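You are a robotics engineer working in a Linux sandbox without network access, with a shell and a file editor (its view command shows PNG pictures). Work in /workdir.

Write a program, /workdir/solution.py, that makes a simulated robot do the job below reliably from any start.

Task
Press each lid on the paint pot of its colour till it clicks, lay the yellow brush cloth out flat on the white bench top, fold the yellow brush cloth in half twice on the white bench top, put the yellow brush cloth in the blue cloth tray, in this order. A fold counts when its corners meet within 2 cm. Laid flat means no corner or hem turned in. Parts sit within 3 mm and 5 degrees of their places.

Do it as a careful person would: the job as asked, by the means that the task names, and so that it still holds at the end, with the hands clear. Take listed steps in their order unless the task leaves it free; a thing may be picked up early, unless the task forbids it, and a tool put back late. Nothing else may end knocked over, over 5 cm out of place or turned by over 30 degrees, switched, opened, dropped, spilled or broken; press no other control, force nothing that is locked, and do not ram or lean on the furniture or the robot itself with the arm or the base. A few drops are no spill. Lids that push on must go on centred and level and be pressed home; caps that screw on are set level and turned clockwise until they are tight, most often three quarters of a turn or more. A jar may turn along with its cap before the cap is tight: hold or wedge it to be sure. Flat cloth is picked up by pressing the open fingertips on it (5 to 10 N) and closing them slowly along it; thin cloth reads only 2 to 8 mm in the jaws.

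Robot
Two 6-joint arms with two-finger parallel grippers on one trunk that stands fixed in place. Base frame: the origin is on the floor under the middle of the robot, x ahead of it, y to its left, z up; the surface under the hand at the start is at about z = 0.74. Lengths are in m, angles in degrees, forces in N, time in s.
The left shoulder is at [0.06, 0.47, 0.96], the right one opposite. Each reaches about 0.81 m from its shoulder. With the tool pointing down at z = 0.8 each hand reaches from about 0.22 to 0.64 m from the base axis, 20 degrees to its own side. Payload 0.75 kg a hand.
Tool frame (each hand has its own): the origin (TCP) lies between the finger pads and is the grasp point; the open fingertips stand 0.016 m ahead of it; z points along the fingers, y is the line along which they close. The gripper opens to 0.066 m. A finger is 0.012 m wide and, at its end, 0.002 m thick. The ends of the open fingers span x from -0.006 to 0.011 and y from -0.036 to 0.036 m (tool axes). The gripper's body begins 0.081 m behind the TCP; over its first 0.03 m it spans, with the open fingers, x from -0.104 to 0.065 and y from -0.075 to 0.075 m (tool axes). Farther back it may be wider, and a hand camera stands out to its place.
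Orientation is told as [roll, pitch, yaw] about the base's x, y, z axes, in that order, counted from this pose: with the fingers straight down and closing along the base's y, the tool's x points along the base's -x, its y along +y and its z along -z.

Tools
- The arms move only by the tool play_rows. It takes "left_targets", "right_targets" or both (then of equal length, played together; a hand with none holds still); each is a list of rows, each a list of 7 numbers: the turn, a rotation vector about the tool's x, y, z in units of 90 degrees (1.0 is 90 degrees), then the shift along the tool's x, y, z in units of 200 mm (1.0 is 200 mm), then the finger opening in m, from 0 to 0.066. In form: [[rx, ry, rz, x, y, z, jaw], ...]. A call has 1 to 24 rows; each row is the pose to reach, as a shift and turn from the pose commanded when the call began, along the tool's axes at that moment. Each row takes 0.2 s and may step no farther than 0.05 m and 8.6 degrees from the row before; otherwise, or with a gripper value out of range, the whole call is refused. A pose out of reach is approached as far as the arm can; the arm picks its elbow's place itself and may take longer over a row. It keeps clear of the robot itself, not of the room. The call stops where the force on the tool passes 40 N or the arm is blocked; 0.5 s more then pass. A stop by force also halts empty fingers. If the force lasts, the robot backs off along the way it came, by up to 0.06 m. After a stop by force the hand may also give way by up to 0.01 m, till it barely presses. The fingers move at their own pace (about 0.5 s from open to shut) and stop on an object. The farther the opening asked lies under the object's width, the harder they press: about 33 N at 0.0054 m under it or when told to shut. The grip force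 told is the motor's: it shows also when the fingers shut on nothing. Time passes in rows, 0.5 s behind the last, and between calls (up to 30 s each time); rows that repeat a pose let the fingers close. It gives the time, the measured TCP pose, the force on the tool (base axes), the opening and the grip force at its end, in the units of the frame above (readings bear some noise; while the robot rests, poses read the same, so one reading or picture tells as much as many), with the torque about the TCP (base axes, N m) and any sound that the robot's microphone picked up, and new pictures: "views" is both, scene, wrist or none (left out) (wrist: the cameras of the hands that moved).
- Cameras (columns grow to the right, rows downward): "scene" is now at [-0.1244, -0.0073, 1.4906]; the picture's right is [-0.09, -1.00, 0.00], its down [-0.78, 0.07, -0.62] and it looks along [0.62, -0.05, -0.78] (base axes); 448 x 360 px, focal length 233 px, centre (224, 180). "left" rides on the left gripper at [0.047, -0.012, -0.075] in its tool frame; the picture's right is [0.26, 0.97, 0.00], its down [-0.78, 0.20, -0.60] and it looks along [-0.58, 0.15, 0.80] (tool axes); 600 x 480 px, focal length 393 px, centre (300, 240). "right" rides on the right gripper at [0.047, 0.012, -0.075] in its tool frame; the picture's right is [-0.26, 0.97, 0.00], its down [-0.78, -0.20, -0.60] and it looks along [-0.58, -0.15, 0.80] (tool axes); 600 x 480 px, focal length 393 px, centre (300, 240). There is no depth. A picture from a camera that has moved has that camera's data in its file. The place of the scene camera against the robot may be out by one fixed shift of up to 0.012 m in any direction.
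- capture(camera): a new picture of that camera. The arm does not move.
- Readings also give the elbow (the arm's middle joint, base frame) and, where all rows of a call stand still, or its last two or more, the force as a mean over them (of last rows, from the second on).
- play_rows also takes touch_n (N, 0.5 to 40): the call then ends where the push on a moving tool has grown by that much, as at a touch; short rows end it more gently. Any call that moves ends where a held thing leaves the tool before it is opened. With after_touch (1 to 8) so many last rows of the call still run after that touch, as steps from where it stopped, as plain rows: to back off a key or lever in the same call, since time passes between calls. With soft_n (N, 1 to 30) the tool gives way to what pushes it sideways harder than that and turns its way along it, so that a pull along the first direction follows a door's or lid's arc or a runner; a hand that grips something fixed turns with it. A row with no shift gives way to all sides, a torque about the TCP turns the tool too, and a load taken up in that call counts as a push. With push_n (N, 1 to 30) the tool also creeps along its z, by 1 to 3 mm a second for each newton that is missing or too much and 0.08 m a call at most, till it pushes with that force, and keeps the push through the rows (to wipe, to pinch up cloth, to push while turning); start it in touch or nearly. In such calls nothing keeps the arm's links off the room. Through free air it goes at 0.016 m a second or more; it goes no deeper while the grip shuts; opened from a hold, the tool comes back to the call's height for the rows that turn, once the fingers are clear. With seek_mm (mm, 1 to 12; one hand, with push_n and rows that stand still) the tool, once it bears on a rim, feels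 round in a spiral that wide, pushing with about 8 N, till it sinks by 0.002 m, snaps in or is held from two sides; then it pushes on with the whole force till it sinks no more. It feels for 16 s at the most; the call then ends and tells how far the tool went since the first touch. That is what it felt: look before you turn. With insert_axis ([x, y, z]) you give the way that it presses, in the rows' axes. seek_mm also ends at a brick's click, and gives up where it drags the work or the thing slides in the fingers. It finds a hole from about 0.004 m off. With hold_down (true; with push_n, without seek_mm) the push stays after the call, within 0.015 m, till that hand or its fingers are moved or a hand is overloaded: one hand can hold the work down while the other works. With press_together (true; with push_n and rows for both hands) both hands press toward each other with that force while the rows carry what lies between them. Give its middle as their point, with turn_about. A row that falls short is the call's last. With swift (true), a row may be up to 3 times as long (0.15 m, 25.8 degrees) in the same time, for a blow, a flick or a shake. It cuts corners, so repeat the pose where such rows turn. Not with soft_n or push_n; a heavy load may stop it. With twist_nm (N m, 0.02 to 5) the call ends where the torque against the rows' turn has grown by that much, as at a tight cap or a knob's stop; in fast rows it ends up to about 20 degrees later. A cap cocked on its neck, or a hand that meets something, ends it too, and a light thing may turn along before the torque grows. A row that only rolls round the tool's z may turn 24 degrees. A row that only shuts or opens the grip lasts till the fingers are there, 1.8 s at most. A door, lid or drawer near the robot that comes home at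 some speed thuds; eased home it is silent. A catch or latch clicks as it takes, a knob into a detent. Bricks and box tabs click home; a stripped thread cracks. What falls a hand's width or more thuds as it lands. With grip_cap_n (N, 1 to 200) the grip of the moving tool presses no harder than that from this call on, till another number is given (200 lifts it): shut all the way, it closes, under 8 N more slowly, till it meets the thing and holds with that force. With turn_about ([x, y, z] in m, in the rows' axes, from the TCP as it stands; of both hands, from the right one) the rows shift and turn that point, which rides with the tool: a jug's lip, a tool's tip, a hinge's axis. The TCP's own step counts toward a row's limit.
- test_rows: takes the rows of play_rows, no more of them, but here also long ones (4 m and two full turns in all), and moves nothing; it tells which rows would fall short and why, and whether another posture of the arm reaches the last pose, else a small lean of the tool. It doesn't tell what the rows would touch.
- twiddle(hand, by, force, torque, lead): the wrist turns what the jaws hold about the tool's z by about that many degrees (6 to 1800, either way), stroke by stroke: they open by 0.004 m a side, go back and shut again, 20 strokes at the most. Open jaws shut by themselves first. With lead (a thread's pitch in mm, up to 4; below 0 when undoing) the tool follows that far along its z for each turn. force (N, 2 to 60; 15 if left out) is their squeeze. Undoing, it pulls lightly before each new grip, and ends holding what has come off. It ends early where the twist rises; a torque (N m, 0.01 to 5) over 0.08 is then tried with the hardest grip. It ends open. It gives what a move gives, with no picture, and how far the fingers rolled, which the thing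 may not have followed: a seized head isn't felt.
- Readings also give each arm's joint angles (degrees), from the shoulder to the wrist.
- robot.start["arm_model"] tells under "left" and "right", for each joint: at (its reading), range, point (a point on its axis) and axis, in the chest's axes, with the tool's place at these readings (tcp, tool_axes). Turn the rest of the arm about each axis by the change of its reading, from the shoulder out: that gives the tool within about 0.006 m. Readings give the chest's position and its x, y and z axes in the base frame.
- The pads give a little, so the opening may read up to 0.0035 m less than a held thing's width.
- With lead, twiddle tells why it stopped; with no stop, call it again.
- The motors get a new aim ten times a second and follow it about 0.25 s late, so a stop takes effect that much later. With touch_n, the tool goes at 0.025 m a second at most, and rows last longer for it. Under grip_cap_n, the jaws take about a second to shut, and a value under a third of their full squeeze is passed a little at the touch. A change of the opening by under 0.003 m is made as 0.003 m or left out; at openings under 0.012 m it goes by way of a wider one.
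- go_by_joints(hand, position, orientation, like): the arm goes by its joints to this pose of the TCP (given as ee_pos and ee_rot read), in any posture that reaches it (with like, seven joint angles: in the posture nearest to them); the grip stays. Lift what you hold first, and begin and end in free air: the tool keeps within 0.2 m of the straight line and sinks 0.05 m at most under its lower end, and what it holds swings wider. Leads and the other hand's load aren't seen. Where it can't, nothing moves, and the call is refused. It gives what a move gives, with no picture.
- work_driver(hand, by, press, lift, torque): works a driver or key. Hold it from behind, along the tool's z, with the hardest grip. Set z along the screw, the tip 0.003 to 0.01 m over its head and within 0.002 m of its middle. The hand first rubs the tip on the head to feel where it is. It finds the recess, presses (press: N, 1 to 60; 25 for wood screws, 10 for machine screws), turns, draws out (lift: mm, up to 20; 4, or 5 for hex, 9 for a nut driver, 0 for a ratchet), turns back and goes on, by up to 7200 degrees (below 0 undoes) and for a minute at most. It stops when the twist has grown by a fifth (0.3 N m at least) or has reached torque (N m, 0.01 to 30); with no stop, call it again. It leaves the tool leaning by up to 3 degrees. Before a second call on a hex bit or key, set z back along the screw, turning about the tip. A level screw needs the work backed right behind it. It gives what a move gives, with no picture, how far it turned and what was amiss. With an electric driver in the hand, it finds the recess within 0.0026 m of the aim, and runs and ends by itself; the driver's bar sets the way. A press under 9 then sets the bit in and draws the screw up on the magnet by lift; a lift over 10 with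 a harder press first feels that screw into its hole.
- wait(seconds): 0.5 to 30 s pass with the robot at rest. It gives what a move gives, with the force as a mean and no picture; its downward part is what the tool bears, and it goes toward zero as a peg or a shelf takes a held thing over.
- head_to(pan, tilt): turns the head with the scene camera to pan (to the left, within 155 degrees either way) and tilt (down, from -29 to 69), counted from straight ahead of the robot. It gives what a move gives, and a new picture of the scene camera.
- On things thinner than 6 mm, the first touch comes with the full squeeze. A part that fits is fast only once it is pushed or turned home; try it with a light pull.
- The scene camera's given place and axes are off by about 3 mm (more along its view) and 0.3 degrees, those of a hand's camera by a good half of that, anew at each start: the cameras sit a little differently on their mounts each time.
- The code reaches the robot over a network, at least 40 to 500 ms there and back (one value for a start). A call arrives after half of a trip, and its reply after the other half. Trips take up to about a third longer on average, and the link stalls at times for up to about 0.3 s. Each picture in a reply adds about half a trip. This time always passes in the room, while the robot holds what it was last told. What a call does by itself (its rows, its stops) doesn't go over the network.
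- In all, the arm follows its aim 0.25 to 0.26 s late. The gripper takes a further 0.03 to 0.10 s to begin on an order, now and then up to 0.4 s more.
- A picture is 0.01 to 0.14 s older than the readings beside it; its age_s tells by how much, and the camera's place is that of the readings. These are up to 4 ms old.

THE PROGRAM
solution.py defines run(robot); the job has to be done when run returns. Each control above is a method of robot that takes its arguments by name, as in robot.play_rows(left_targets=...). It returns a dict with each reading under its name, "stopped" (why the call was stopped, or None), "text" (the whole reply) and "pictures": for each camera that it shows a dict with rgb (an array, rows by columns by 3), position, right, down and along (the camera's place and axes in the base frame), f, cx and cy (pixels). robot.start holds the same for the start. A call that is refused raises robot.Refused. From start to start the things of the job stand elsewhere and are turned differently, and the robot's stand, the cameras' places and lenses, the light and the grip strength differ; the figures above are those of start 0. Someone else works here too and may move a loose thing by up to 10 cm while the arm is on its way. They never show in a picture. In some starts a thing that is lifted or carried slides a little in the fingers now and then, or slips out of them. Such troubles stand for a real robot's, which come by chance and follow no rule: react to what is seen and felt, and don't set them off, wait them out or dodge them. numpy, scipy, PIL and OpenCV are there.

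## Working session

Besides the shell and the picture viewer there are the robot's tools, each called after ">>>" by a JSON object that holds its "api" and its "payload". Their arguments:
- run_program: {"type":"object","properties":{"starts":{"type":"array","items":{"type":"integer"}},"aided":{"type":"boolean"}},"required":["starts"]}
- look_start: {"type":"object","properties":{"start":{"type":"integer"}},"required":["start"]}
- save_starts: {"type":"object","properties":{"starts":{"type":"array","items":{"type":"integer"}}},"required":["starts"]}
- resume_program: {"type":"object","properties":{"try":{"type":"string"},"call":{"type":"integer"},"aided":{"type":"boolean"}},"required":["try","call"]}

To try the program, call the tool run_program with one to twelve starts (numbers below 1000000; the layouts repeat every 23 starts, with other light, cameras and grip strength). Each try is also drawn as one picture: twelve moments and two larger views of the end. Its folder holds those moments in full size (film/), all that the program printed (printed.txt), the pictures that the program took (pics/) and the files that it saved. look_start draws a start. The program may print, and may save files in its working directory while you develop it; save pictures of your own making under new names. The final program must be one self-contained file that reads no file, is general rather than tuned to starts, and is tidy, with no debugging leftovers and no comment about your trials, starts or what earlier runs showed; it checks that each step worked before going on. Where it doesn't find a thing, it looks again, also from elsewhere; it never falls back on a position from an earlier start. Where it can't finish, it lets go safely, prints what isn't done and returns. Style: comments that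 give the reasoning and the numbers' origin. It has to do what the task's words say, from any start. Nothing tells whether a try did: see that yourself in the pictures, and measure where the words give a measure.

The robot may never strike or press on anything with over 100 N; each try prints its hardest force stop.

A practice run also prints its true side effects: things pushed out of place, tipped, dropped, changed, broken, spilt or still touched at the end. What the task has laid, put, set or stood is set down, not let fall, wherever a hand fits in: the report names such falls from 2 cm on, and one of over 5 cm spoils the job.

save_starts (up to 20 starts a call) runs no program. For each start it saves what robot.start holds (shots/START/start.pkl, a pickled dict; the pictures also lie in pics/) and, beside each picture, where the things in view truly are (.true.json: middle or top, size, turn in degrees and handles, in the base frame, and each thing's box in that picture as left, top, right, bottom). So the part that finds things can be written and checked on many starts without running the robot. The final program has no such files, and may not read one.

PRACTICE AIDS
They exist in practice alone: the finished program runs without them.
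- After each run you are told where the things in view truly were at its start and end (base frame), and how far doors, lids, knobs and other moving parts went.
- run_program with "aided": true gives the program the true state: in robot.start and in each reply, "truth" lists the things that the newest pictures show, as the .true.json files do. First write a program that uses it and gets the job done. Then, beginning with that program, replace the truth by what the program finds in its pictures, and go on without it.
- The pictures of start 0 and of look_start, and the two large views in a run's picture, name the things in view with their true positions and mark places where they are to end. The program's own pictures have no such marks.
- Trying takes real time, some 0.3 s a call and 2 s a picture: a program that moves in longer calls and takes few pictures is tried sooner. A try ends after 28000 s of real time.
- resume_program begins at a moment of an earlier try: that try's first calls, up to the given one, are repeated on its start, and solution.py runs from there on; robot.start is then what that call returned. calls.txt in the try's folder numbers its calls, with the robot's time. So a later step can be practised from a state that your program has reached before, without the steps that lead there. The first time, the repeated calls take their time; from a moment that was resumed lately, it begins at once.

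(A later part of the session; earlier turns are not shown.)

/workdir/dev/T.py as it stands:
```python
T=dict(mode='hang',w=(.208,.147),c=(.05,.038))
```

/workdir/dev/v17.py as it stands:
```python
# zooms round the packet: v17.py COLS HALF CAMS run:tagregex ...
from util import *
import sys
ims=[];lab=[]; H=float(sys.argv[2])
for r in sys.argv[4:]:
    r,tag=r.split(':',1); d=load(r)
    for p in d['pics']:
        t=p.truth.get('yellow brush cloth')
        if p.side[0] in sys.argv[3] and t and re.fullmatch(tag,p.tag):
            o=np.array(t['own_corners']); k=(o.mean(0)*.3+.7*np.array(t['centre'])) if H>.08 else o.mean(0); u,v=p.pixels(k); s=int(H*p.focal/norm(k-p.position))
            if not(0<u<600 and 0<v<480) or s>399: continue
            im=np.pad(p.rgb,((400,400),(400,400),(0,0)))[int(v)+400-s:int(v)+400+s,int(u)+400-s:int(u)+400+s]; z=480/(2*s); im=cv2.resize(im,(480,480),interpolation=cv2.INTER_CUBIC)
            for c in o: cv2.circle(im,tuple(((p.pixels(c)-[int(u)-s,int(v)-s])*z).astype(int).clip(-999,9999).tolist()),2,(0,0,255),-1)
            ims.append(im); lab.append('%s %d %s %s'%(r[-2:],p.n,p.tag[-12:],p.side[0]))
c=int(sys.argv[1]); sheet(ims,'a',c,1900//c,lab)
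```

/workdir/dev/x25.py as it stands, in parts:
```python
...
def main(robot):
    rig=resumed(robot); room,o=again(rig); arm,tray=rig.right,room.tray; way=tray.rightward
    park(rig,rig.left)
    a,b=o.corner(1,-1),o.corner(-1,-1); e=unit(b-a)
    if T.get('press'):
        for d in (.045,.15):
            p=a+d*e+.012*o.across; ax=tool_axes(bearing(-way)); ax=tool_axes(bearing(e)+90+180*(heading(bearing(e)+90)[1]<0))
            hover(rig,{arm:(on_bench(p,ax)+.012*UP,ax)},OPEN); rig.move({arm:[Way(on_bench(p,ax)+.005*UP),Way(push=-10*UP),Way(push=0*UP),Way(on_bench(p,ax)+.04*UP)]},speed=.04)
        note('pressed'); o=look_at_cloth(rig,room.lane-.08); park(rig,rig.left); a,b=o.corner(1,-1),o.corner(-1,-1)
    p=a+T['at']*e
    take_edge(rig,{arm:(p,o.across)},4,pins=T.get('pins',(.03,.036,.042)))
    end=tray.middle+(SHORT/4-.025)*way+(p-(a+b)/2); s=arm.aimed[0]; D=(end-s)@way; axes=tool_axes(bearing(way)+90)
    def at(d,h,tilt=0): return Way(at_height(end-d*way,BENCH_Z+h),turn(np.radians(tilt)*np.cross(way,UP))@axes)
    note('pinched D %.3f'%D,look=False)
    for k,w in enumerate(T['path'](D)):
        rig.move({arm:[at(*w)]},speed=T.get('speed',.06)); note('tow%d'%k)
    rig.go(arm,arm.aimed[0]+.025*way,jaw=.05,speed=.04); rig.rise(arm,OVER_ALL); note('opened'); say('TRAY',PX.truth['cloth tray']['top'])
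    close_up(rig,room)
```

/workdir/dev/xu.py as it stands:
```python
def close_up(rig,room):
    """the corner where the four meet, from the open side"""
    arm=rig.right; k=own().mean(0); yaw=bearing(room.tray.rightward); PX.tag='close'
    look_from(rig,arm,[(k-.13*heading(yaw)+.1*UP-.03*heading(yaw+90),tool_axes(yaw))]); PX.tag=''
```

View /workdir/dev/a.png

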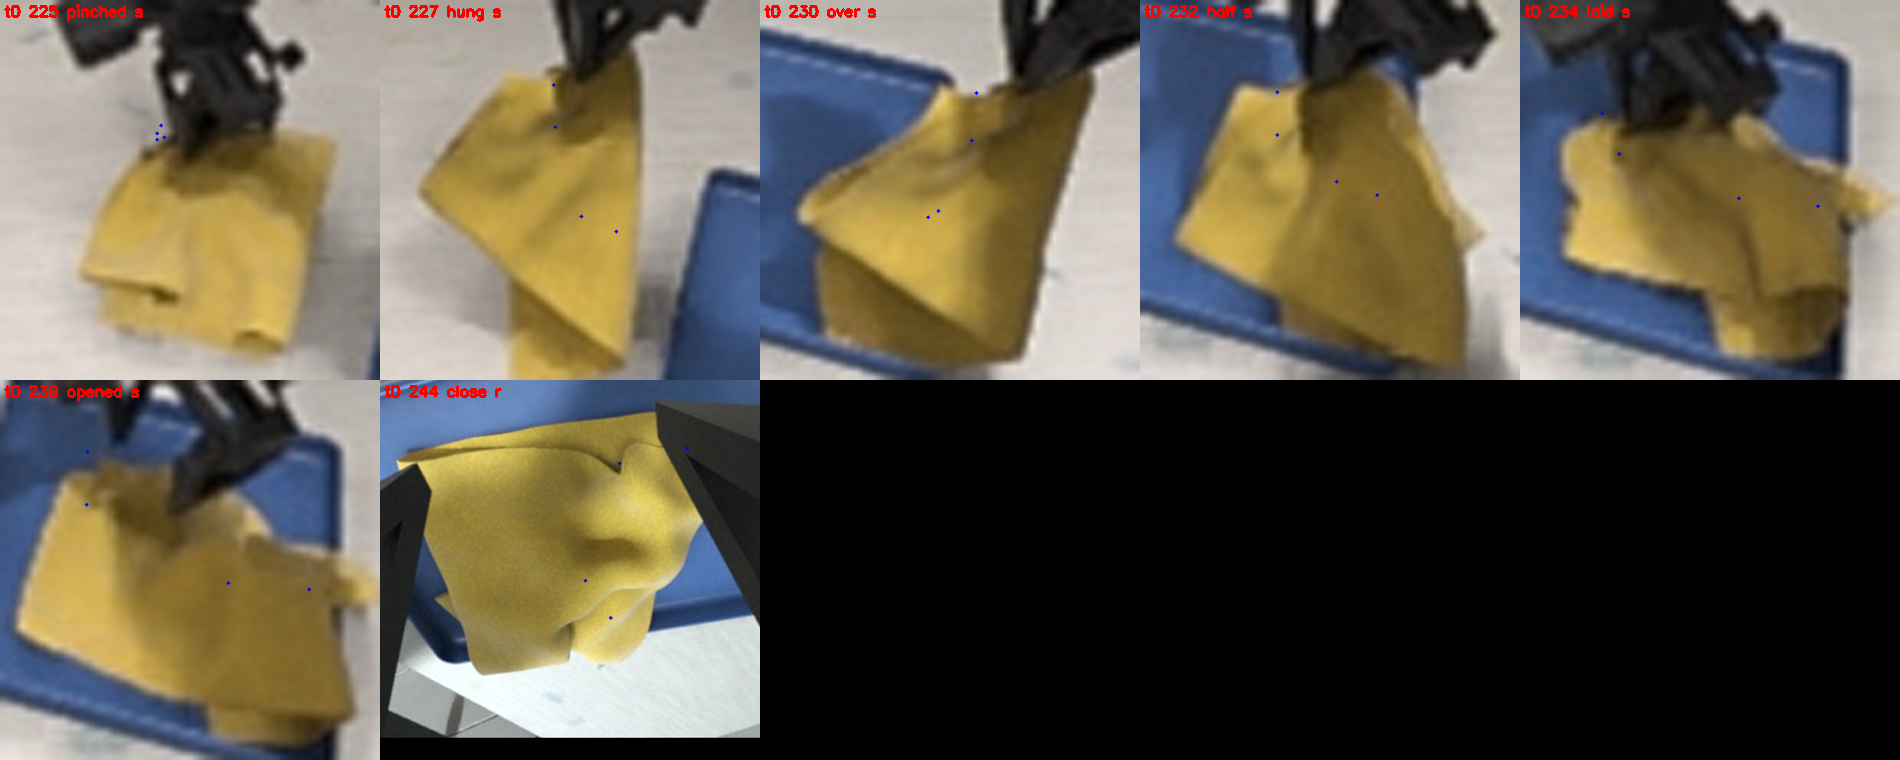

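```bash
cd /workdir; for r in 032 034 035 036; do RE="F2|PINCH" N=120 dev/sm $r 0; done; cd dev; python3 v17.py 6 0.14 sr "036_start0:pressed|pinched.*|tow.*|opened|close" "034_start0:opened|close"
```

```text
== 0
218 415s F2 begin [7 2] [14 1] [12 -5] z [ 1 3 4 15] max 14/19 at [ 645 -232] open 0.27 top 0.767
226 437s PINCH take_edge [6.7]
229 437s F2 pinched [7 2] [13 2] [13 -8] z [ 1 3 2 16] max 15/21 at [ 650 -233] open 0.25 top 0.778
231 440s F2 tow0 [6 1] [13 1] [ 10 -11] z [ 1 3 2 16] max 15/21 at [ 629 -253] open 0.22 top 0.808
233 443s F2 tow1 [7 2] [13 3] [12 -9] z [ 1 3 2 16] max 15/21 at [ 602 -287] open 0.22 top 0.807
235 445s F2 tow2 [6 2] [13 3] [ 13 -11] z [ 1 3 1 10] max 17/19 at [ 583 -321] open 0.23 top 0.809
237 448s F2 tow3 [7 2] [11 0] [13 -5] z [ 1 2 2 39] max 14/41 at [ 567 -373] open 0.22 top 0.808
239 450s F2 tow4 [5 3] [12 3] [ 17 -15] z [ 5 7 5 17] max 23/26 at [ 538 -413] open 0.23 top 0.809
242 453s F2 tow5 [6 2] [12 3] [ 17 -17] z [ 5 7 5 18] max 23/27 at [ 533 -424] open 0.25 top 0.772
246 458s F2 opened [6 3] [13 4] [ 18 -16] z [ 5 7 5 17] max 24/27 at [ 533 -424] open 0.27 top 0.765
257 471s F2 in tray [6 3] [13 4] [ 18 -16] z [ 5 7 5 17] max 24/27 at [ 533 -424] open 0.27 top 0.765
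== 0
218 415s F2 begin [7 2] [14 1] [12 -5] z [ 1 3 4 15] max 14/19 at [ 645 -232] open 0.27 top 0.767
226 437s PINCH take_edge [2.7]
228 437s F2 pinched D 0.246 [5 3] [12 2] [ 20 -15] z [ 1 3 1 10] max 25/27 at [ 650 -229] open 0.25 top 0.776
230 440s F2 tow0 [6 3] [13 1] [ 18 -22] z [ 1 3 1 10] max 29/30 at [ 640 -261] open 0.24 top 0.805
232 442s F2 tow1 [7 2] [12 0] [ 18 -24] z [1 3 1 8] max 30/30 at [ 614 -324] open 0.24 top 0.805
234 445s F2 tow2 [8 4] [12 2] [ 21 -22] z [ 3 9 12 38] max 30/46 at [ 585 -389] open 0.24 top 0.806
236 448s F2 tow3 [ 8 -2] [12 -4] [ 20 -34] z [ 5 7 6 12] max 39/40 at [ 563 -439] open 0.24 top 0.807
238 450s F2 tow4 [ 7 -1] [12 -3] [ 21 -31] z [ 5 8 6 12] max 37/38 at [ 553 -450] open 0.26 top 0.775
241 455s F2 opened [ 8 -2] [12 -3] [ 22 -32] z [ 5 8 6 12] max 38/39 at [ 553 -449] open 0.28 top 0.766
== 0
218 415s F2 begin [7 2] [14 1] [12 -5] z [ 1 3 4 15] max 14/19 at [ 645 -232] open 0.27 top 0.767
225 435s PINCH take_edge [3]
227 435s F2 pinched D 0.246 [7 2] [13 1] [ 12 -11] z [ 1 3 2 17] max 16/23 at [ 654 -234] open 0.24 top 0.779
229 438s F2 tow0 [6 1] [13 -1] [ 10 -12] z [ 1 3 2 13] max 16/20 at [ 637 -259] open 0.2 top 0.834
231 441s F2 tow1 [6 1] [13 -1] [ 11 -11] z [ 1 3 2 12] max 16/19 at [ 599 -324] open 0.18 top 0.845
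233 444s F2 tow2 [6 3] [10 -1] [12 -9] z [ 1 3 4 41] max 15/43 at [ 572 -380] open 0.21 top 0.846
235 447s F2 tow3 [7 1] [12 -1] [ 12 -21] z [ 5 7 5 16] max 24/26 at [ 547 -433] open 0.2 top 0.836
237 449s F2 tow4 [6 1] [10 -1] [ 12 -24] z [ 5 7 5 21] max 27/31 at [ 547 -434] open 0.24 top 0.801
239 451s F2 tow5 [7 1] [12 -1] [ 14 -23] z [ 5 7 5 19] max 27/31 at [ 544 -438] open 0.25 top 0.777
242 456s F2 opened [6 1] [10 -1] [ 14 -22] z [ 5 7 5 18] max 26/29 at [ 544 -439] open 0.27 top 0.768
== 0
218 415s F2 begin [7 2] [14 1] [12 -5] z [ 1 3 4 15] max 14/19 at [ 645 -232] open 0.27 top 0.767
230 444s F2 pressed [7 2] [13 2] [11 -6] z [ 1 3 3 15] max 14/19 at [ 645 -233] open 0.27 top 0.765
243 470s PINCH take_edge [3]
245 470s F2 pinched D 0.241 [7 1] [12 0] [ 9 -8] z [ 1 3 2 15] max 12/18 at [ 653 -240] open 0.24 top 0.782
247 473s F2 tow0 [7 2] [13 1] [10 -7] z [ 1 3 2 14] max 13/17 at [ 630 -257] open 0.22 top 0.811
249 476s F2 tow1 [7 2] [13 1] [11 -6] z [ 1 3 2 14] max 13/18 at [ 597 -307] open 0.23 top 0.811
251 478s F2 tow2 [7 2] [10 2] [13 1] z [ 1 4 4 32] max 13/34 at [ 568 -379] open 0.22 top 0.813
253 481s F2 tow3 [6 2] [10 2] [ 17 -12] z [ 5 7 6 13] max 21/22 at [ 543 -414] open 0.22 top 0.812
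255 483s F2 tow4 [6 1] [11 1] [ 16 -13] z [ 5 7 6 13] max 21/22 at [ 538 -427] open 0.25 top 0.779
258 488s F2 opened [6 1] [11 1] [ 17 -16] z [ 5 7 6 14] max 24/25 at [ 538 -426] open 0.27 top 0.767
```

View /workdir/dev/a.png

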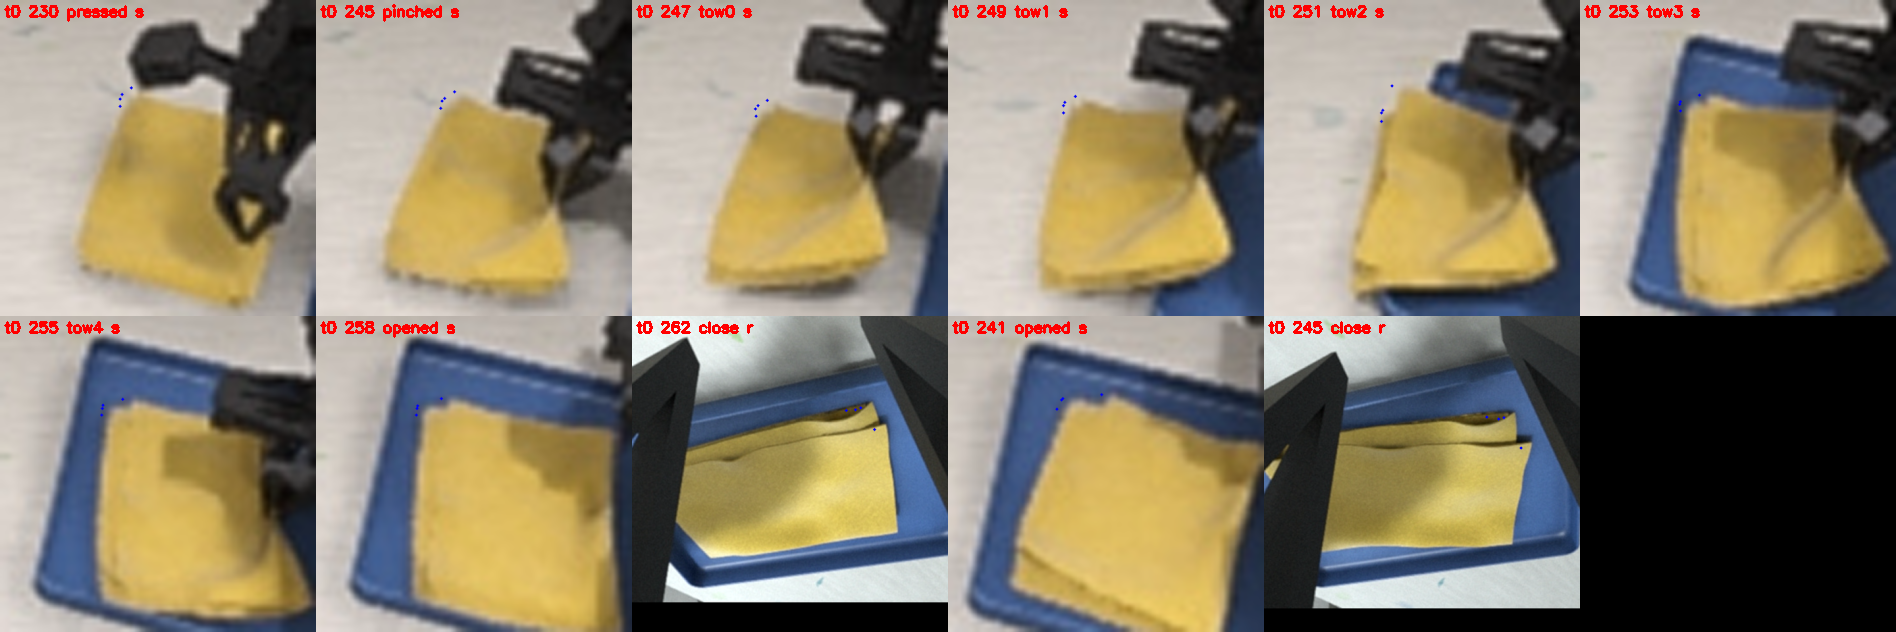

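```bash
cd /workdir && sed -i "s/    close_up(rig,room)$/    if T.get('close'): close_up(rig,room)/" dev/x25.py && echo "T=dict(at=.16,path=lambda D:[(D-.02,.049),(D-.16,.049),(.03,.049),(0,.014)])" > dev/T.py && ./build.sh dev/trace.py dev/cache.py dev/xe.py dev/xf.py dev/xu.py dev/x25.py dev/T.py
```

```text
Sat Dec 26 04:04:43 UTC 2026
```

>>> {"api": "resume_program", "payload": {"try": "030_start0", "call": 209, "aided": true}}

```text
start 0: the program ran to its end; ended at 456 s after 31 calls; force stops 0; side effects: none; picture: runs/039_start0/film.png
truly, at the start (base frame, m): paint pot strip middle [0.441, 0.382, 0.765], turned -73.0 degrees; blue pot lid middle [0.354, 0.2, 0.754], turned 95.0 degrees; green pot lid middle [0.365, 0.109, 0.754], turned -119.0 degrees; red pot lid middle [0.316, 0.373, 0.751], turned 53.0 degrees; black pot lid middle [0.347, 0.267, 0.754], turned 95.0 degrees; yellow brush cloth middle [0.495, -0.048, 0.763], its own corners [[0.417, -0.129, 0.741], [0.49, -0.067, 0.741], [0.587, 0.026, 0.747], [0.415, -0.086, 0.757]], 22% lying open; white bench top top [0.6, -0.23, 0.74], turned -90.0 degrees; cloth tray top [0.457, -0.447, 0.744], turned -116.0 degrees; paint pot board middle [0.395, 0.238, 0.744], turned -85.0 degrees
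truly, at the end (base frame, m): paint pot strip middle [0.441, 0.382, 0.765], turned -73.0 degrees; blue pot lid middle [0.354, 0.2, 0.754], turned 95.0 degrees; green pot lid middle [0.365, 0.109, 0.754], turned -119.0 degrees; red pot lid middle [0.316, 0.373, 0.751], turned 53.0 degrees; black pot lid middle [0.347, 0.267, 0.754], turned 95.0 degrees; yellow brush cloth middle [0.424, -0.447, 0.748], its own corners [[0.531, -0.407, 0.758], [0.535, -0.394, 0.76], [0.529, -0.392, 0.756], [0.526, -0.391, 0.745]], 26% lying open; white bench top top [0.6, -0.23, 0.74], turned -90.0 degrees; cloth tray top [0.443, -0.474, 0.744], turned -115.0 degrees; blue cloth tray middle [0.443, -0.474, 0.752], turned -115.0 degrees; paint pot board middle [0.395, 0.238, 0.744], turned -85.0 degrees
```

```bash
cd /workdir; RE="F2|SETBACK|PINCH|Error" N=170 dev/sm 039 0; cd dev; python3 v17.py 5 0.16 sr "039_start0:pinched.*|tow.*|opened|close"
```

```text
== 0
218 415s F2 begin [7 2] [14 1] [12 -5] z [ 1 3 4 15] max 14/19 at [ 645 -232] open 0.27 top 0.767
227 439s PINCH take_edge [9.5]
229 439s F2 pinched D 0.246 [7 1] [14 0] [12 -7] z [ 1 3 3 15] max 14/20 at [ 654 -238] open 0.25 top 0.775
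231 442s F2 tow0 [6 2] [12 1] [ 9 -6] z [ 1 3 2 13] max 12/16 at [ 630 -248] open 0.24 top 0.808
233 446s F2 tow1 [5 3] [10 5] [ 9 -3] z [1 3 2 8] max 11/12 at [ 554 -315] open 0.23 top 0.81
235 448s F2 tow2 [5 0] [10 2] [12 -3] z [25 31 35 28] max 13/14 at [ 527 -390] open 0.23 top 0.811
237 451s F2 tow3 [3 0] [9 1] [11 -9] z [ 5 16 21 18] max 14/19 at [ 526 -391] open 0.25 top 0.774
240 456s F2 opened [3 0] [9 1] [ 11 -12] z [ 5 16 20 18] max 17/21 at [ 526 -391] open 0.26 top 0.768
```

View /workdir/dev/a.png

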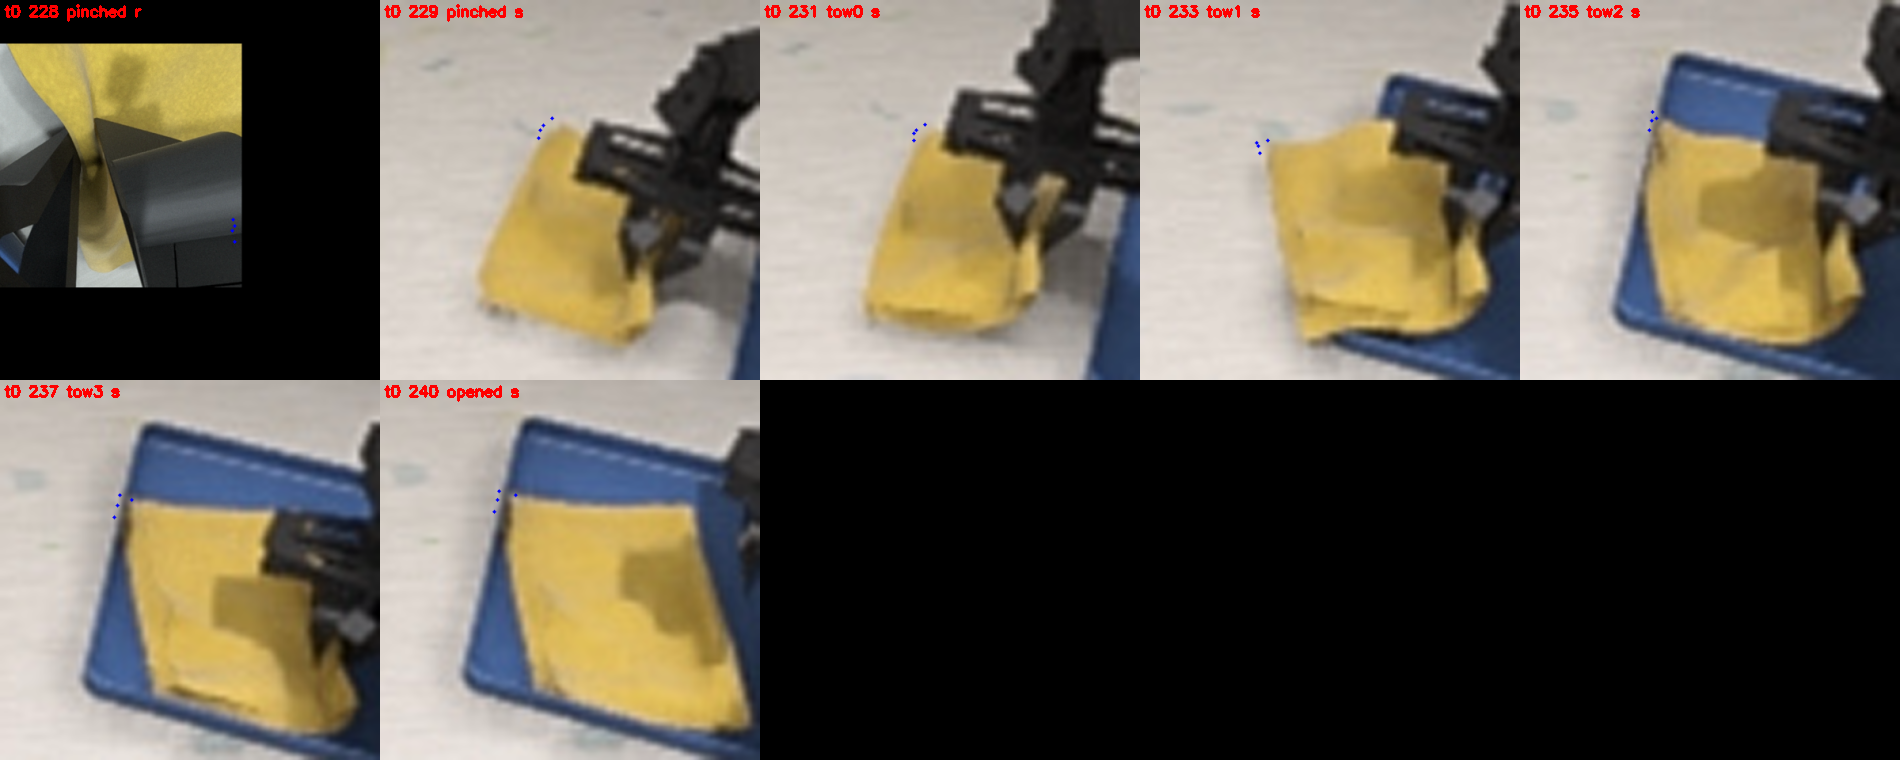

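```bash
cd /workdir && for r in 030 031; do for d in runs/${r}_start*; do s=${d##*start}; grep -h -E "F1 turn_half|PINCH take_edge|F2 (fold_second|held|bring|in tray)|VARIANT" $d/log.txt | sed -E 's/\[ +/[/g; s/  +/ /g; s/^\[([0-9]+) [0-9]+\/[0-9]+\]/\1/; s/ (open|base|at) .*//' | awk -v s=$r_$s '/VARIANT/{v=$0} /F1 turn_half/{print ""; print s, v; p=1} /PINCH/{if(p==0)next} /VARIANT/{p=0;next} p{print "   "$0}'; done; done | cut -c1-110 | head -150
```

```text
0 126 VARIANT 6 K 0.02 HANDS 2 PIN 0.042
   171 F1 turn_half_fold L [7 1] R [-9 9] z [1 6 23 3] max 13/24
   177 PINCH take_edge [5.4, 6.2]
   184 F2 held [6 2] [-1 -57] [3 -52] z [1 3 22 12] max 60/63
   197 F2 fold_second [6 1] [14 0] [10 -5] z [1 3 4 14] max 14/17
   209 F2 bring_to_tray [7 2] [14 1] [12 -5] z [1 3 4 15] max 14/19
   215 PINCH take_edge [9.7]
   243 F2 in tray [6 2] [12 1] [13 -35] z [5 7 5 14] max 37/38

11 146 VARIANT 11 K 0.02 HANDS 2 PIN 0.042
   189 F1 turn_half_fold L [4 0] R [-8 1] z [1 10 14 1] max 8/15
   193 PINCH take_edge [4.4, 4.1]
   203 F2 held [5 1] [-12 -51] [-12 -64] z [1 3 20 12] max 67/68
   216 F2 fold_second [4 1] [6 4] [12 -17] z [1 2 15 23] max 22/30
   227 F2 bring_to_tray [5 1] [7 3] [13 -16] z [1 2 15 19] max 21/27
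   232 PINCH take_edge [9.2]
   260 F2 in tray [3 2] [5 -7] [13 -44] z [5 7 19 9] max 47/47

11 395 VARIANT 11 K 0.065 HANDS 1 PIN 0.03
   437 F1 turn_half_fold L [4 -2] R [-1 5] z [1 10 10 2] max 5/10
   442 PINCH take_edge [5.1, 6.5]
   452 F2 held [4 -2] [-29 -58] [-15 -71] z [1 6 45 11] max 72/78
   465 F2 fold_second [4 -2] [-6 8] [-3 2] z [1 2 11 12] max 14/17
   478 F2 bring_to_tray [5 -2] [-6 9] [-2 2] z [1 2 10 13] max 15/17
   484 PINCH take_edge [10.2]
   518 F2 in tray [4 1] [-6 5] [6 -36] z [5 6 15 13] max 42/42

2 383 VARIANT 2 K 0.065 HANDS 2 PIN 0.042
   430 F1 turn_half_fold L [17 -11] R [-11 -2] z [1 2 21 1] max 20/23

5 291 VARIANT 5 K 0.065 HANDS 2 PIN 0.042
   334 F1 turn_half_fold L [1 -5] R [-2 -4] z [1 12 14 1] max 5/14

0 134 VARIANT 6 K 0.045 low
   177 F1 turn_half_fold L [0 -2] R [-19 11] z [1 10 21 5] max 22/27
   184 PINCH take_edge [11.1, 3.5]
   191 PINCH take_edge [8.9, 3.2]
   199 F2 held [1 -1] [-1 -43] [-3 -25] z [1 3 32 16] max 43/53
   212 F2 fold_second [0 0] [6 17] [2 -9] z [1 2 1 7] max 26/27
   225 F2 bring_to_tray [1 0] [7 16] [5 -9] z [1 2 1 7] max 25/25
   232 PINCH take_edge [10]
   263 F2 in tray [-1 2] [2 4] [2 -20] z [5 6 7 10] max 25/25

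0 504 VARIANT 6 K 0.065 lower
   547 F1 turn_half_fold L [-7 1] R [-8 8] z [1 2 14 1] max 11/17
   552 PINCH take_edge [8.6, 6.5]
   560 F2 held [-7 2] [-4 -47] [-3 -73] z [1 2 40 8] max 75/76
   573 F2 fold_second [-7 4] [1 5] [10 -2] z [1 2 2 10] max 18/19
   585 F2 bring_to_tray [-6 4] [3 5] [10 -1] z [1 2 2 10] max 17/19
   592 PINCH take_edge [5.4]
   623 F2 in tray [-6 0] [2 -1] [-9 -5] z [5 6 6 21] max 11/19

11 472 VARIANT 11 K 0.045 low
   516 F1 turn_half_fold L [3 -4] R [-8 7] z [1 14 9 6] max 11/14
   522 PINCH take_edge [2.4, 4.1]
   532 F2 held [3 1] [-10 -51] [-5 -67] z [1 10 32 16] max 68/69
   545 F2 fold_second [4 1] [0 18] [10 1] z [1 3 8 28] max 20/29
   558 F2 bring_to_tray [4 1] [2 21] [10 4] z [1 3 15 25] max 21/26
   563 PINCH take_edge [3.1]
   594 F2 in tray [4 1] [-2 8] [9 -13] z [5 7 23 26] max 24/26

12 162 VARIANT 5 K 0.065 low
   207 F1 turn_half_fold L [-1 -2] R [-7 14] z [1 3 20 2] max 15/24
   211 PINCH take_edge [5.3, 6.4]
   221 F2 held [-3 2] [-28 -19] [-9 -60] z [1 2 37 14] max 63/64
   234 F2 fold_second [-2 3] [-5 14] [0 11] z [1 2 2 18] max 14/20
   246 F2 bring_to_tray [-2 4] [0 14] [1 12] z [1 2 3 14] max 14/18
   252 PINCH take_edge [9.7]
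   283 F2 in tray [-4 3] [-2 6] [6 -10] z [5 6 7 16] max 18/20

14 137 VARIANT 14 K 0.045 high
   181 F1 turn_half_fold L [-1 -2] R [-12 -1] z [1 13 12 2] max 12/16
   187 PINCH take_edge [5.6, 3.9]
   197 F2 held [-2 -1] [-21 -53] [-25 -66] z [1 13 29 27] max 71/75
   210 F2 fold_second [1 -1] [-37 29] [-9 17] z [1 2 11 1] max 48/49
   221 F2 bring_to_tray [2 -1] [-23 25] [-11 14] z [1 2 22 6] max 37/42
   227 PINCH take_edge [3.1]
   258 F2 in tray [30 9] [-4 66] [20 42] z [5 10 11 5] max 66/66

14 578 VARIANT 14 K 0.065 low
   621 F1 turn_half_fold L [0 -10] R [-3 -4] z [1 9 10 12] max 10/13
   626 PINCH take_edge [4.2, 5.3]
   636 F2 held [-1 -9] [-10 -48] [-14 -56] z [1 10 47 30] max 58/67
   649 F2 fold_second [0 -7] [5 10] [8 -11] z [1 4 6 1] max 21/21
   661 F2 bring_to_tray [1 -7] [6 10] [9 -9] z [1 3 6 1] max 19/20
   667 PINCH take_edge [9.8]
   698 F2 in tray [0 -5] [5 4] [9 -20] z [5 8 11 7] max 25/25

15 435 VARIANT 14 K 0.065 high
   477 F1 turn_half_fold L [-2 -6] R [-23 6] z [4 21 24 3] max 23/31
   482 PINCH take_edge [2.3, 2.6]
   492 F2 held [-3 -2] [-31 -29] [-42 -76] z [6 14 45 16] max 87/87
   505 F2 fold_second [0 -3] [-8 23] [-3 19] z [1 3 1 20] max 27/28
   519 F2 bring_to_tray [-1 -3] [-8 23] [-2 18] z [1 3 1 19] max 27/27
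   527 PINCH take_edge [3.1]
   558 F2 in tray [0 11] [-35 46] [-26 34] z [9 10 5 21] max 58/58

16 242 VARIANT 16 K 0.045 lower
   286 F1 turn_half_fold L [-12 -21] R [-5 -2] z [1 6 13 11] max 24/25
   291 PINCH take_edge [2.7, 2.3]
   301 F2 held [-14 -18] [-5 -50] [-6 -51] z [1 6 40 28] max 51/63
   314 F2 fold_second [-13 -18] [2 8] [-4 -17] z [1 4 2 9] max 30/30
   326 F2 bring_to_tray [-15 -16] [3 7] [-2 -16] z [1 4 2 8] max 29/29
   331 PINCH take_edge [1.9]
   362 F2 in tray [-14 -20] [0 7] [-9 -31] z [5 7 6 11] max 39/40

16 486 VARIANT 16 K 0.065 high
   530 F1 turn_half_fold L [-1 -8] R [-11 5] z [2 7 17 2] max 12/19
   536 PINCH take_edge [3, 4.2]
   546 F2 held [-2 -6] [-5 -60] [-13 -67] z [2 8 33 18] max 68/70
   559 F2 fold_second [1 -5] [-2 16] [-12 18] z [1 3 1 5] max 26/26
   572 F2 bring_to_tray [1 -5] [0 16] [-11 18] z [1 3 1 5] max 26/26
   579 PINCH take_edge [3]
   610 F2 in tray [-6 43] [4 55] [8 39] z [5 5 5 6] max 55/55

2 241 VARIANT 2 K 0.045 high
   285 F1 turn_half_fold L [-8 -1] R [-13 1] z [1 20 17 1] max 13/21
   289 PINCH take_edge [11.6, 6.4]
   295 PINCH take_edge [9.6, 4.4]
   302 PINCH take_edge [4, 12.4]

2 419 VARIANT 2 K 0.065 low
   466 F1 turn_half_fold L [1 -3] R [-13 12] z [1 2 20 1] max 18/26
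   473 PINCH take_edge [3.6, 5.6]
   483 F2 held [0 -2] [-30 -42] [-12 -65] z [1 8 49 8] max 66/71
   496 F2 fold_second [1 -2] [-3 9] [-7 7] z [1 2 2 35] max 12/35
   510 F2 bring_to_tray [1 -2] [-3 9] [-7 7] z [1 2 2 32] max 12/33
   517 PINCH take_edge [3.6]
   548 F2 in tray [0 0] [-3 4] [6 -13] z [5 7 7 29] max 19/29

22 94 VARIANT 22 K 0.065 lower
   139 F1 turn_half_fold L [-1 -4] R [-16 5] z [1 16 18 1] max 16/24
   145 PINCH take_edge [11.2, 6.3]
   151 PINCH take_edge [11.9, 6.9]
   159 PINCH take_edge [2.6, 4]
   169 F2 held [2 -2] [-12 -45] [2 -67] z [1 8 49 8] max 67/68
   182 F2 fold_second [3 -3] [16 19] [17 11] z [1 3 1 15] max 26/26
   196 F2 bring_to_tray [2 -2] [15 20] [17 12] z [1 3 1 14] max 25/25
   203 PINCH take_edge [3.6]
   234 F2 in tray [2 -2] [17 6] [19 -5] z [1 3 1 15] max 20/24

6 160 VARIANT 6 K 0.045 lower
   205 F1 turn_half_fold L [2 -8] R [-14 2] z [1 14 17 1] max 14/21
   209 PINCH take_edge [5.6, 3.2]
   219 F2 held [3 -7] [-3 -56] [-15 -60] z [1 14 30 11] max 62/63
   232 F2 fold_second [6 -6] [6 2] [1 -30] z [1 5 10 30] max 32/42
   243 F2 bring_to_tray [7 -6] [7 3] [4 -30] z [1 5 9 30] max 33/42
   249 PINCH take_edge [10]
   280 F2 in tray [6 -2] [5 -4] [1 -34] z [5 11 14 34] max 34/45
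```

```bash
cd /workdir && cat dev/v15.py dev/t20.py; for s in 0 1 2 5 6 9 11 12 14 15 16 22; do echo "== $s"; grep -h -E "OUT (spread:lay_out|straighten)|SETBACK|PICK|TAIL|VARIANT" runs/031_start$s/log.txt | sed -E 's/\[ +/[/g; s/\. / /g; s/  +/ /g; s/^\[([0-9]+) ([0-9]+)\/[0-9]+\]/\1/; s/ (d \[|yaw).*(FLAT)?//' | awk '/TAIL/{t=t" "substr($3,1,1) substr($5,2,3); next} /PICK/{t="pick:"$3; next} {print $0, t; t=""}' | cut -c1-110 | sed 's/OUT //; s/SETBACK/!!/; s/share//' ; done | head -170
```

```text
from util import *
import sys
ims=[];lab=[]
for a in sys.argv[2:]:
  r,ns=a.split(':'); ns=[int(n) for n in ns.split(',')]
  for l in looks(r,'.*'):
    if l[2].n not in ns: continue
    t=l[2].truth.get('yellow brush cloth'); o=np.array(t['own_corners']); m=np.array(t['centre'])
    h=.25 if t['lies_open']>.6 else .19
    G=Grid(m[0]-h,m[0]+h,m[1]-h,m[1]+h,h/200); im=np.ascontiguousarray(np.clip(ortho(l[:2],G),0,255).astype(np.uint8))
    for k,c in enumerate(o):
        u,v=(np.array(G.shape[::-1])-1-G.cells(c)).astype(int); cv2.circle(im,(u,v),2,(255,0,0),-1); cv2.putText(im,'%d'%((c[2]-.74)*1000),(u+4,v+10*(k%2)),0,.45,(255,0,0),1)
    ims.append(im); lab.append(r[4:]+' '+l[0].tag[-10:]+' %d'%l[2].n)
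c=int(sys.argv[1]); sheet(ims,'a',c,min(480,1950//c),lab)
import re,sys,glob,collections
rows=[]
for run in sys.argv[1:]:
  for d in sorted(glob.glob('../runs/%s_start*'%run)):
    try: L=open(d+'/log.txt').read().splitlines()
    except FileNotFoundError: continue
    tails=[]
    for l in L:
        if ' PICK ' in l or 'SETBACK' in l and 'corners of a fold' not in l:
            if tails and 'SETBACK' in l: rows.append((d[8:],l.split()[0],tails,None,l.split('SETBACK')[1][:40]))
            tails=[]
        m=re.search(r'TAIL (\w+) (-?\d+) ([\d.]+) w ([\d.-]+) ([\d.-]+)',l)
        if m and float(m[5])>.6: tails.append((m[1][0],float(m[3]),float(m[5])))
        m=re.search(r'lay_out share ([\d.]+) \[ *(\d+)\.? +(\d+)\.?\] yaw (-?\d+).*open ([\d.]+) d \[(.*)\]',l)
        if m and tails: rows.append((d[8:],l.split()[0],tails,float(m[5]),'%s x %s yaw %s d %s'%(m[2],m[3],m[4],m[6]))); tails=[]
for side in 'lr':
    print('last taker',side)
    for r in sorted((r for r in rows if r[2][-1][0]==side),key=lambda r:-(r[3] or 0)): print('  ',r[0],r[1],' '.join('%s%.2f'%t[:2] for t in r[2]),r[3],r[4])
== 0
107 spread:lay_out  0.86 [365 290.] pick:0 r.39 l.43
122 straighten:draw_back  0.98 [412 294.] 
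134 VARIANT 6 K 0.045 low 
212 !! the corners of a fold don't meet check_fold<passes<_run_code<_run_module_as_main 
371 !! no two opposite corners were found hold_diagonal<spread<_run_code<_run_module_as_main pick:None l.
491 spread:lay_out  0.88 [370 290.] pick:None l.14 r.38 l.44
504 straighten:draw_back  0.99 [412 296.] 
504 VARIANT 6 K 0.065 lower 
== 1
131 spread:lay_out  0.42 [145 297.] pick:0 r.41 l.43
131 !! the cloth doesn't lie flat spread<_run_code<_run_module_as_main 
232 spread:lay_out  0.81 [276 371.] pick:0 l.27 r.45
243 straighten:draw_back  0.80 [269 372.] 
271 spread:lay_out  0.70 [236 366.] 
271 !! the cloth doesn't lie flat spread<_run_code<_run_module_as_main 
367 spread:lay_out  0.69 [324 263.] pick:None l.25 r.42
367 !! the cloth doesn't lie flat spread<_run_code<_run_module_as_main 
478 spread:lay_out  0.86 [291 369.] pick:1 r.41 r.41 l.42
489 straighten:draw_back  0.79 [281 349.] 
517 spread:lay_out  0.63 [247 327.] 
517 !! the cloth doesn't lie flat spread<_run_code<_run_module_as_main 
549 !! the cloth hangs too low take_tail<take_tail<hold_diagonal<spread<_run_code pick:0
== 2
74 !! the cloth's free corners don't hang down lay_flaps<hold_short_side<spread<_run_code<_run_module_as_
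185 spread:lay_out  0.83 [378 278.] pick:0 l.31 l.31 r.41
200 straighten:draw_back  0.91 [404 278.] 
227 spread:lay_out  0.91 [374 294.] 
241 straighten:draw_back  1.00 [414 294.] 
241 VARIANT 2 K 0.045 high 
303 !! an edge escapes the fingers take_edge<take_edge<take_hem<fold_second<_run_code 
403 spread:lay_out  0.81 [366 274.] pick:None l.32 r.43
419 straighten:draw_back  0.99 [411 294.] 
419 VARIANT 2 K 0.065 low 
496 !! the corners of a fold don't meet check_fold<passes<_run_code<_run_module_as_main 
654 spread:lay_out  0.41 [165 290.] pick:None l.17 r.44
654 !! the cloth doesn't lie flat spread<_run_code<_run_module_as_main 
== 5
107 spread:lay_out  0.68 [255 348.] pick:0 l.30 r.43
107 !! the cloth doesn't lie flat spread<_run_code<_run_module_as_main 
240 spread:lay_out  0.63 [379 201.] pick:0 r.41 l.39 l.39 r.43
240 !! the cloth doesn't lie flat spread<_run_code<_run_module_as_main 
351 !! no two opposite corners were found hold_diagonal<spread<_run_code<_run_module_as_main pick:None l.
448 spread:lay_out  0.40 [328 142.] pick:1 l.38 r.41
448 !! the cloth doesn't lie flat spread<_run_code<_run_module_as_main 
544 spread:lay_out  0.77 [390 240.] pick:0 l.32 r.41
544 !! the hands would touch each other keep_apart<move<hover<drag<hang_over_edge 
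== 6
148 spread:lay_out  0.96 [401 292.] pick:0 l.35 r.42
160 straighten:draw_back  0.99 [413 295.] 
160 VARIANT 6 K 0.045 lower 
393 !! no two opposite corners were found hold_diagonal<spread<_run_code<_run_module_as_main pick:None l.
512 spread:lay_out  0.93 [391 291.] pick:None l.21 r.38 l.45
531 straighten:draw_back  0.99 [412 295.] 
542 VARIANT 6 K 0.065 high 
== 9
102 !! the hands would touch each other keep_apart<move<hover<pinch<pinch pick:0 l.41 r.38 l.41
209 spread:lay_out  0.64 [367 214.] pick:0 l.25 r.45
209 !! the cloth doesn't lie flat spread<_run_code<_run_module_as_main 
258 !! a pose is out of reach move<go<_go2<find_tail<take_tail pick:None l.22
421 spread:lay_out  0.62 [356 212.] pick:1 r.42 l.40 l.40 l.39 r.37 l.41
421 !! the cloth doesn't lie flat spread<_run_code<_run_module_as_main 
544 spread:lay_out  0.88 [369 292.] pick:0 r.43 r.44 r.44 l.44
561 straighten:draw_back  0.99 [411 296.] 
578 straighten:draw_back  1.00 [415 293.] 
578 VARIANT 22 K 0.065 lower 
== 11
129 spread:lay_out  0.75 [378 247.] pick:0 l.45
129 !! the hands would touch each other keep_apart<move<hover<drag<hang_over_edge 
238 spread:lay_out  0.64 [389 200.] pick:0 l.39 r.43 r.43
238 !! the cloth doesn't lie flat spread<_run_code<_run_module_as_main 
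363 spread:lay_out  0.68 [378 218.] pick:None l.24 r.37 l.42 l.42
363 !! the cloth doesn't lie flat spread<_run_code<_run_module_as_main 
458 spread:lay_out  0.95 [396 292.] pick:1 r.36 l.42
472 straighten:draw_back  0.99 [413 296.] 
472 VARIANT 11 K 0.045 low 
545 !! the corners of a fold don't meet check_fold<passes<_run_code<_run_module_as_main 
== 12
144 spread:lay_out  0.91 [381 292.] pick:0 l.45
162 straighten:draw_back  0.99 [413 294.] 
162 VARIANT 5 K 0.065 low 
411 !! no two opposite corners were found hold_diagonal<spread<_run_code<_run_module_as_main pick:None l.
551 spread:lay_out  0.68 [371 222.] pick:None l.26 r.40 l.40 r.41
551 !! the cloth doesn't lie flat spread<_run_code<_run_module_as_main 
647 spread:lay_out  0.89 [373 291.] pick:1 l.41 r.44
663 straighten:draw_back  1.00 [416 296.] 
663 VARIANT 5 K 0.045 low 
== 14
107 spread:lay_out  0.95 [397 293.] pick:0 l.43 r.42
126 straighten:draw_back  0.99 [414 292.] 
137 VARIANT 14 K 0.045 high 
391 spread:lay_out  0.78 [366 263.] pick:None l.19 l.16 r.24 l.44
406 straighten:draw_back  0.95 [412 283.] 
433 spread:lay_out  0.93 [383 294.] 
445 straighten:draw_back  1.00 [415 297.] 
445 !! the cloth doesn't lie flat spread<_run_code<_run_module_as_main 
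559 spread:lay_out  0.91 [379 293.] pick:None l.26 r.37 l.41
578 straighten:draw_back  1.00 [415 296.] 
578 VARIANT 14 K 0.065 low 
== 15
129 spread:lay_out  0.72 [364 233.] pick:0 l.43 r.37 l.44
129 !! the cloth doesn't lie flat spread<_run_code<_run_module_as_main 
205 spread:lay_out  0.41 [148 311.] pick:0 r.45
205 !! the cloth doesn't lie flat spread<_run_code<_run_module_as_main 
279 !! the cloth's free corners don't hang down lay_flaps<hold_short_side<spread<_run_code<_run_module_as
376 spread:lay_out  0.74 [347 264.] pick:1 l.24 r.42
392 straighten:draw_back  0.92 [400 289.] 
420 spread:lay_out  0.89 [373 291.] 
435 straighten:draw_back  1.00 [417 294.] 
435 VARIANT 14 K 0.065 high 
466 !! the corners of a fold don't meet check_fold<passes<_run_code<_run_module_as_main 
505 !! the corners of a fold don't meet check_fold<passes<_run_code<_run_module_as_main 
== 16
76 spread:lay_out  0.88 [376 291.] pick:0 l.44
91 straighten:draw_back  0.99 [414 295.] 
118 spread:lay_out  0.90 [371 294.] 
133 straighten:draw_back  1.00 [414 297.] 
133 !! the cloth doesn't lie flat spread<_run_code<_run_module_as_main 
228 spread:lay_out  0.91 [387 292.] pick:0 l.41 r.41
242 straighten:draw_back  1.01 [416 296.] 
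242 VARIANT 16 K 0.045 lower 
275 !! the corners of a fold don't meet check_fold<passes<_run_code<_run_module_as_main 
314 !! the corners of a fold don't meet check_fold<passes<_run_code<_run_module_as_main 
466 spread:lay_out  0.95 [394 294.] pick:None l.39 r.44
486 straighten:draw_back  1.01 [417 297.] 
486 VARIANT 16 K 0.065 high 
665 !! a pose is out of reach move<go<_go2<find_tail<take_tail pick:None l.08
== 22
77 spread:lay_out  0.92 [388 289.] pick:0 l.44
94 straighten:draw_back  0.99 [414 295.] 
94 VARIANT 22 K 0.065 lower 
182 !! the corners of a fold don't meet check_fold<passes<_run_code<_run_module_as_main 
233 !! the cloth doesn't lie folded in the tray put_in_tray<_run_code<_run_module_as_main 
340 spread:lay_out  0.72 [382 229.] pick:None l.36 r.42
344 !! the hands would touch each other keep_apart<move<hover<drag<draw_back 
441 spread:lay_out  0.73 [362 246.] pick:None l.24 r.46
458 straighten:draw_back  0.86 [411 255.] 
458 !! the hands would touch each other keep_apart<move<hover<pinch<pinch 
558 spread:lay_out  0.32 [120 314.] pick:1 r.43 l.44
558 !! the cloth doesn't lie flat spread<_run_code<_run_module_as_main 
677 spread:lay_out  0.91 [378 293.] pick:0 l.33 r.39 l.45
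692 straighten:draw_back  0.99 [415 295.] 
692 VARIANT 2 K 0.045 lower 
```

```bash
cd /workdir/dev && python3 v15.py 6 031_start1:232,367,478 031_start2:185,403 031_start5:107,240,448,544 031_start9:209,421 031_start11:129,238,363 031_start12:551 031_start14:391 031_start15:129,376 031_start22:340,441 031_start0:107 031_start6:148 031_start1:131 031_start22:558
```

```text
(no output)
```

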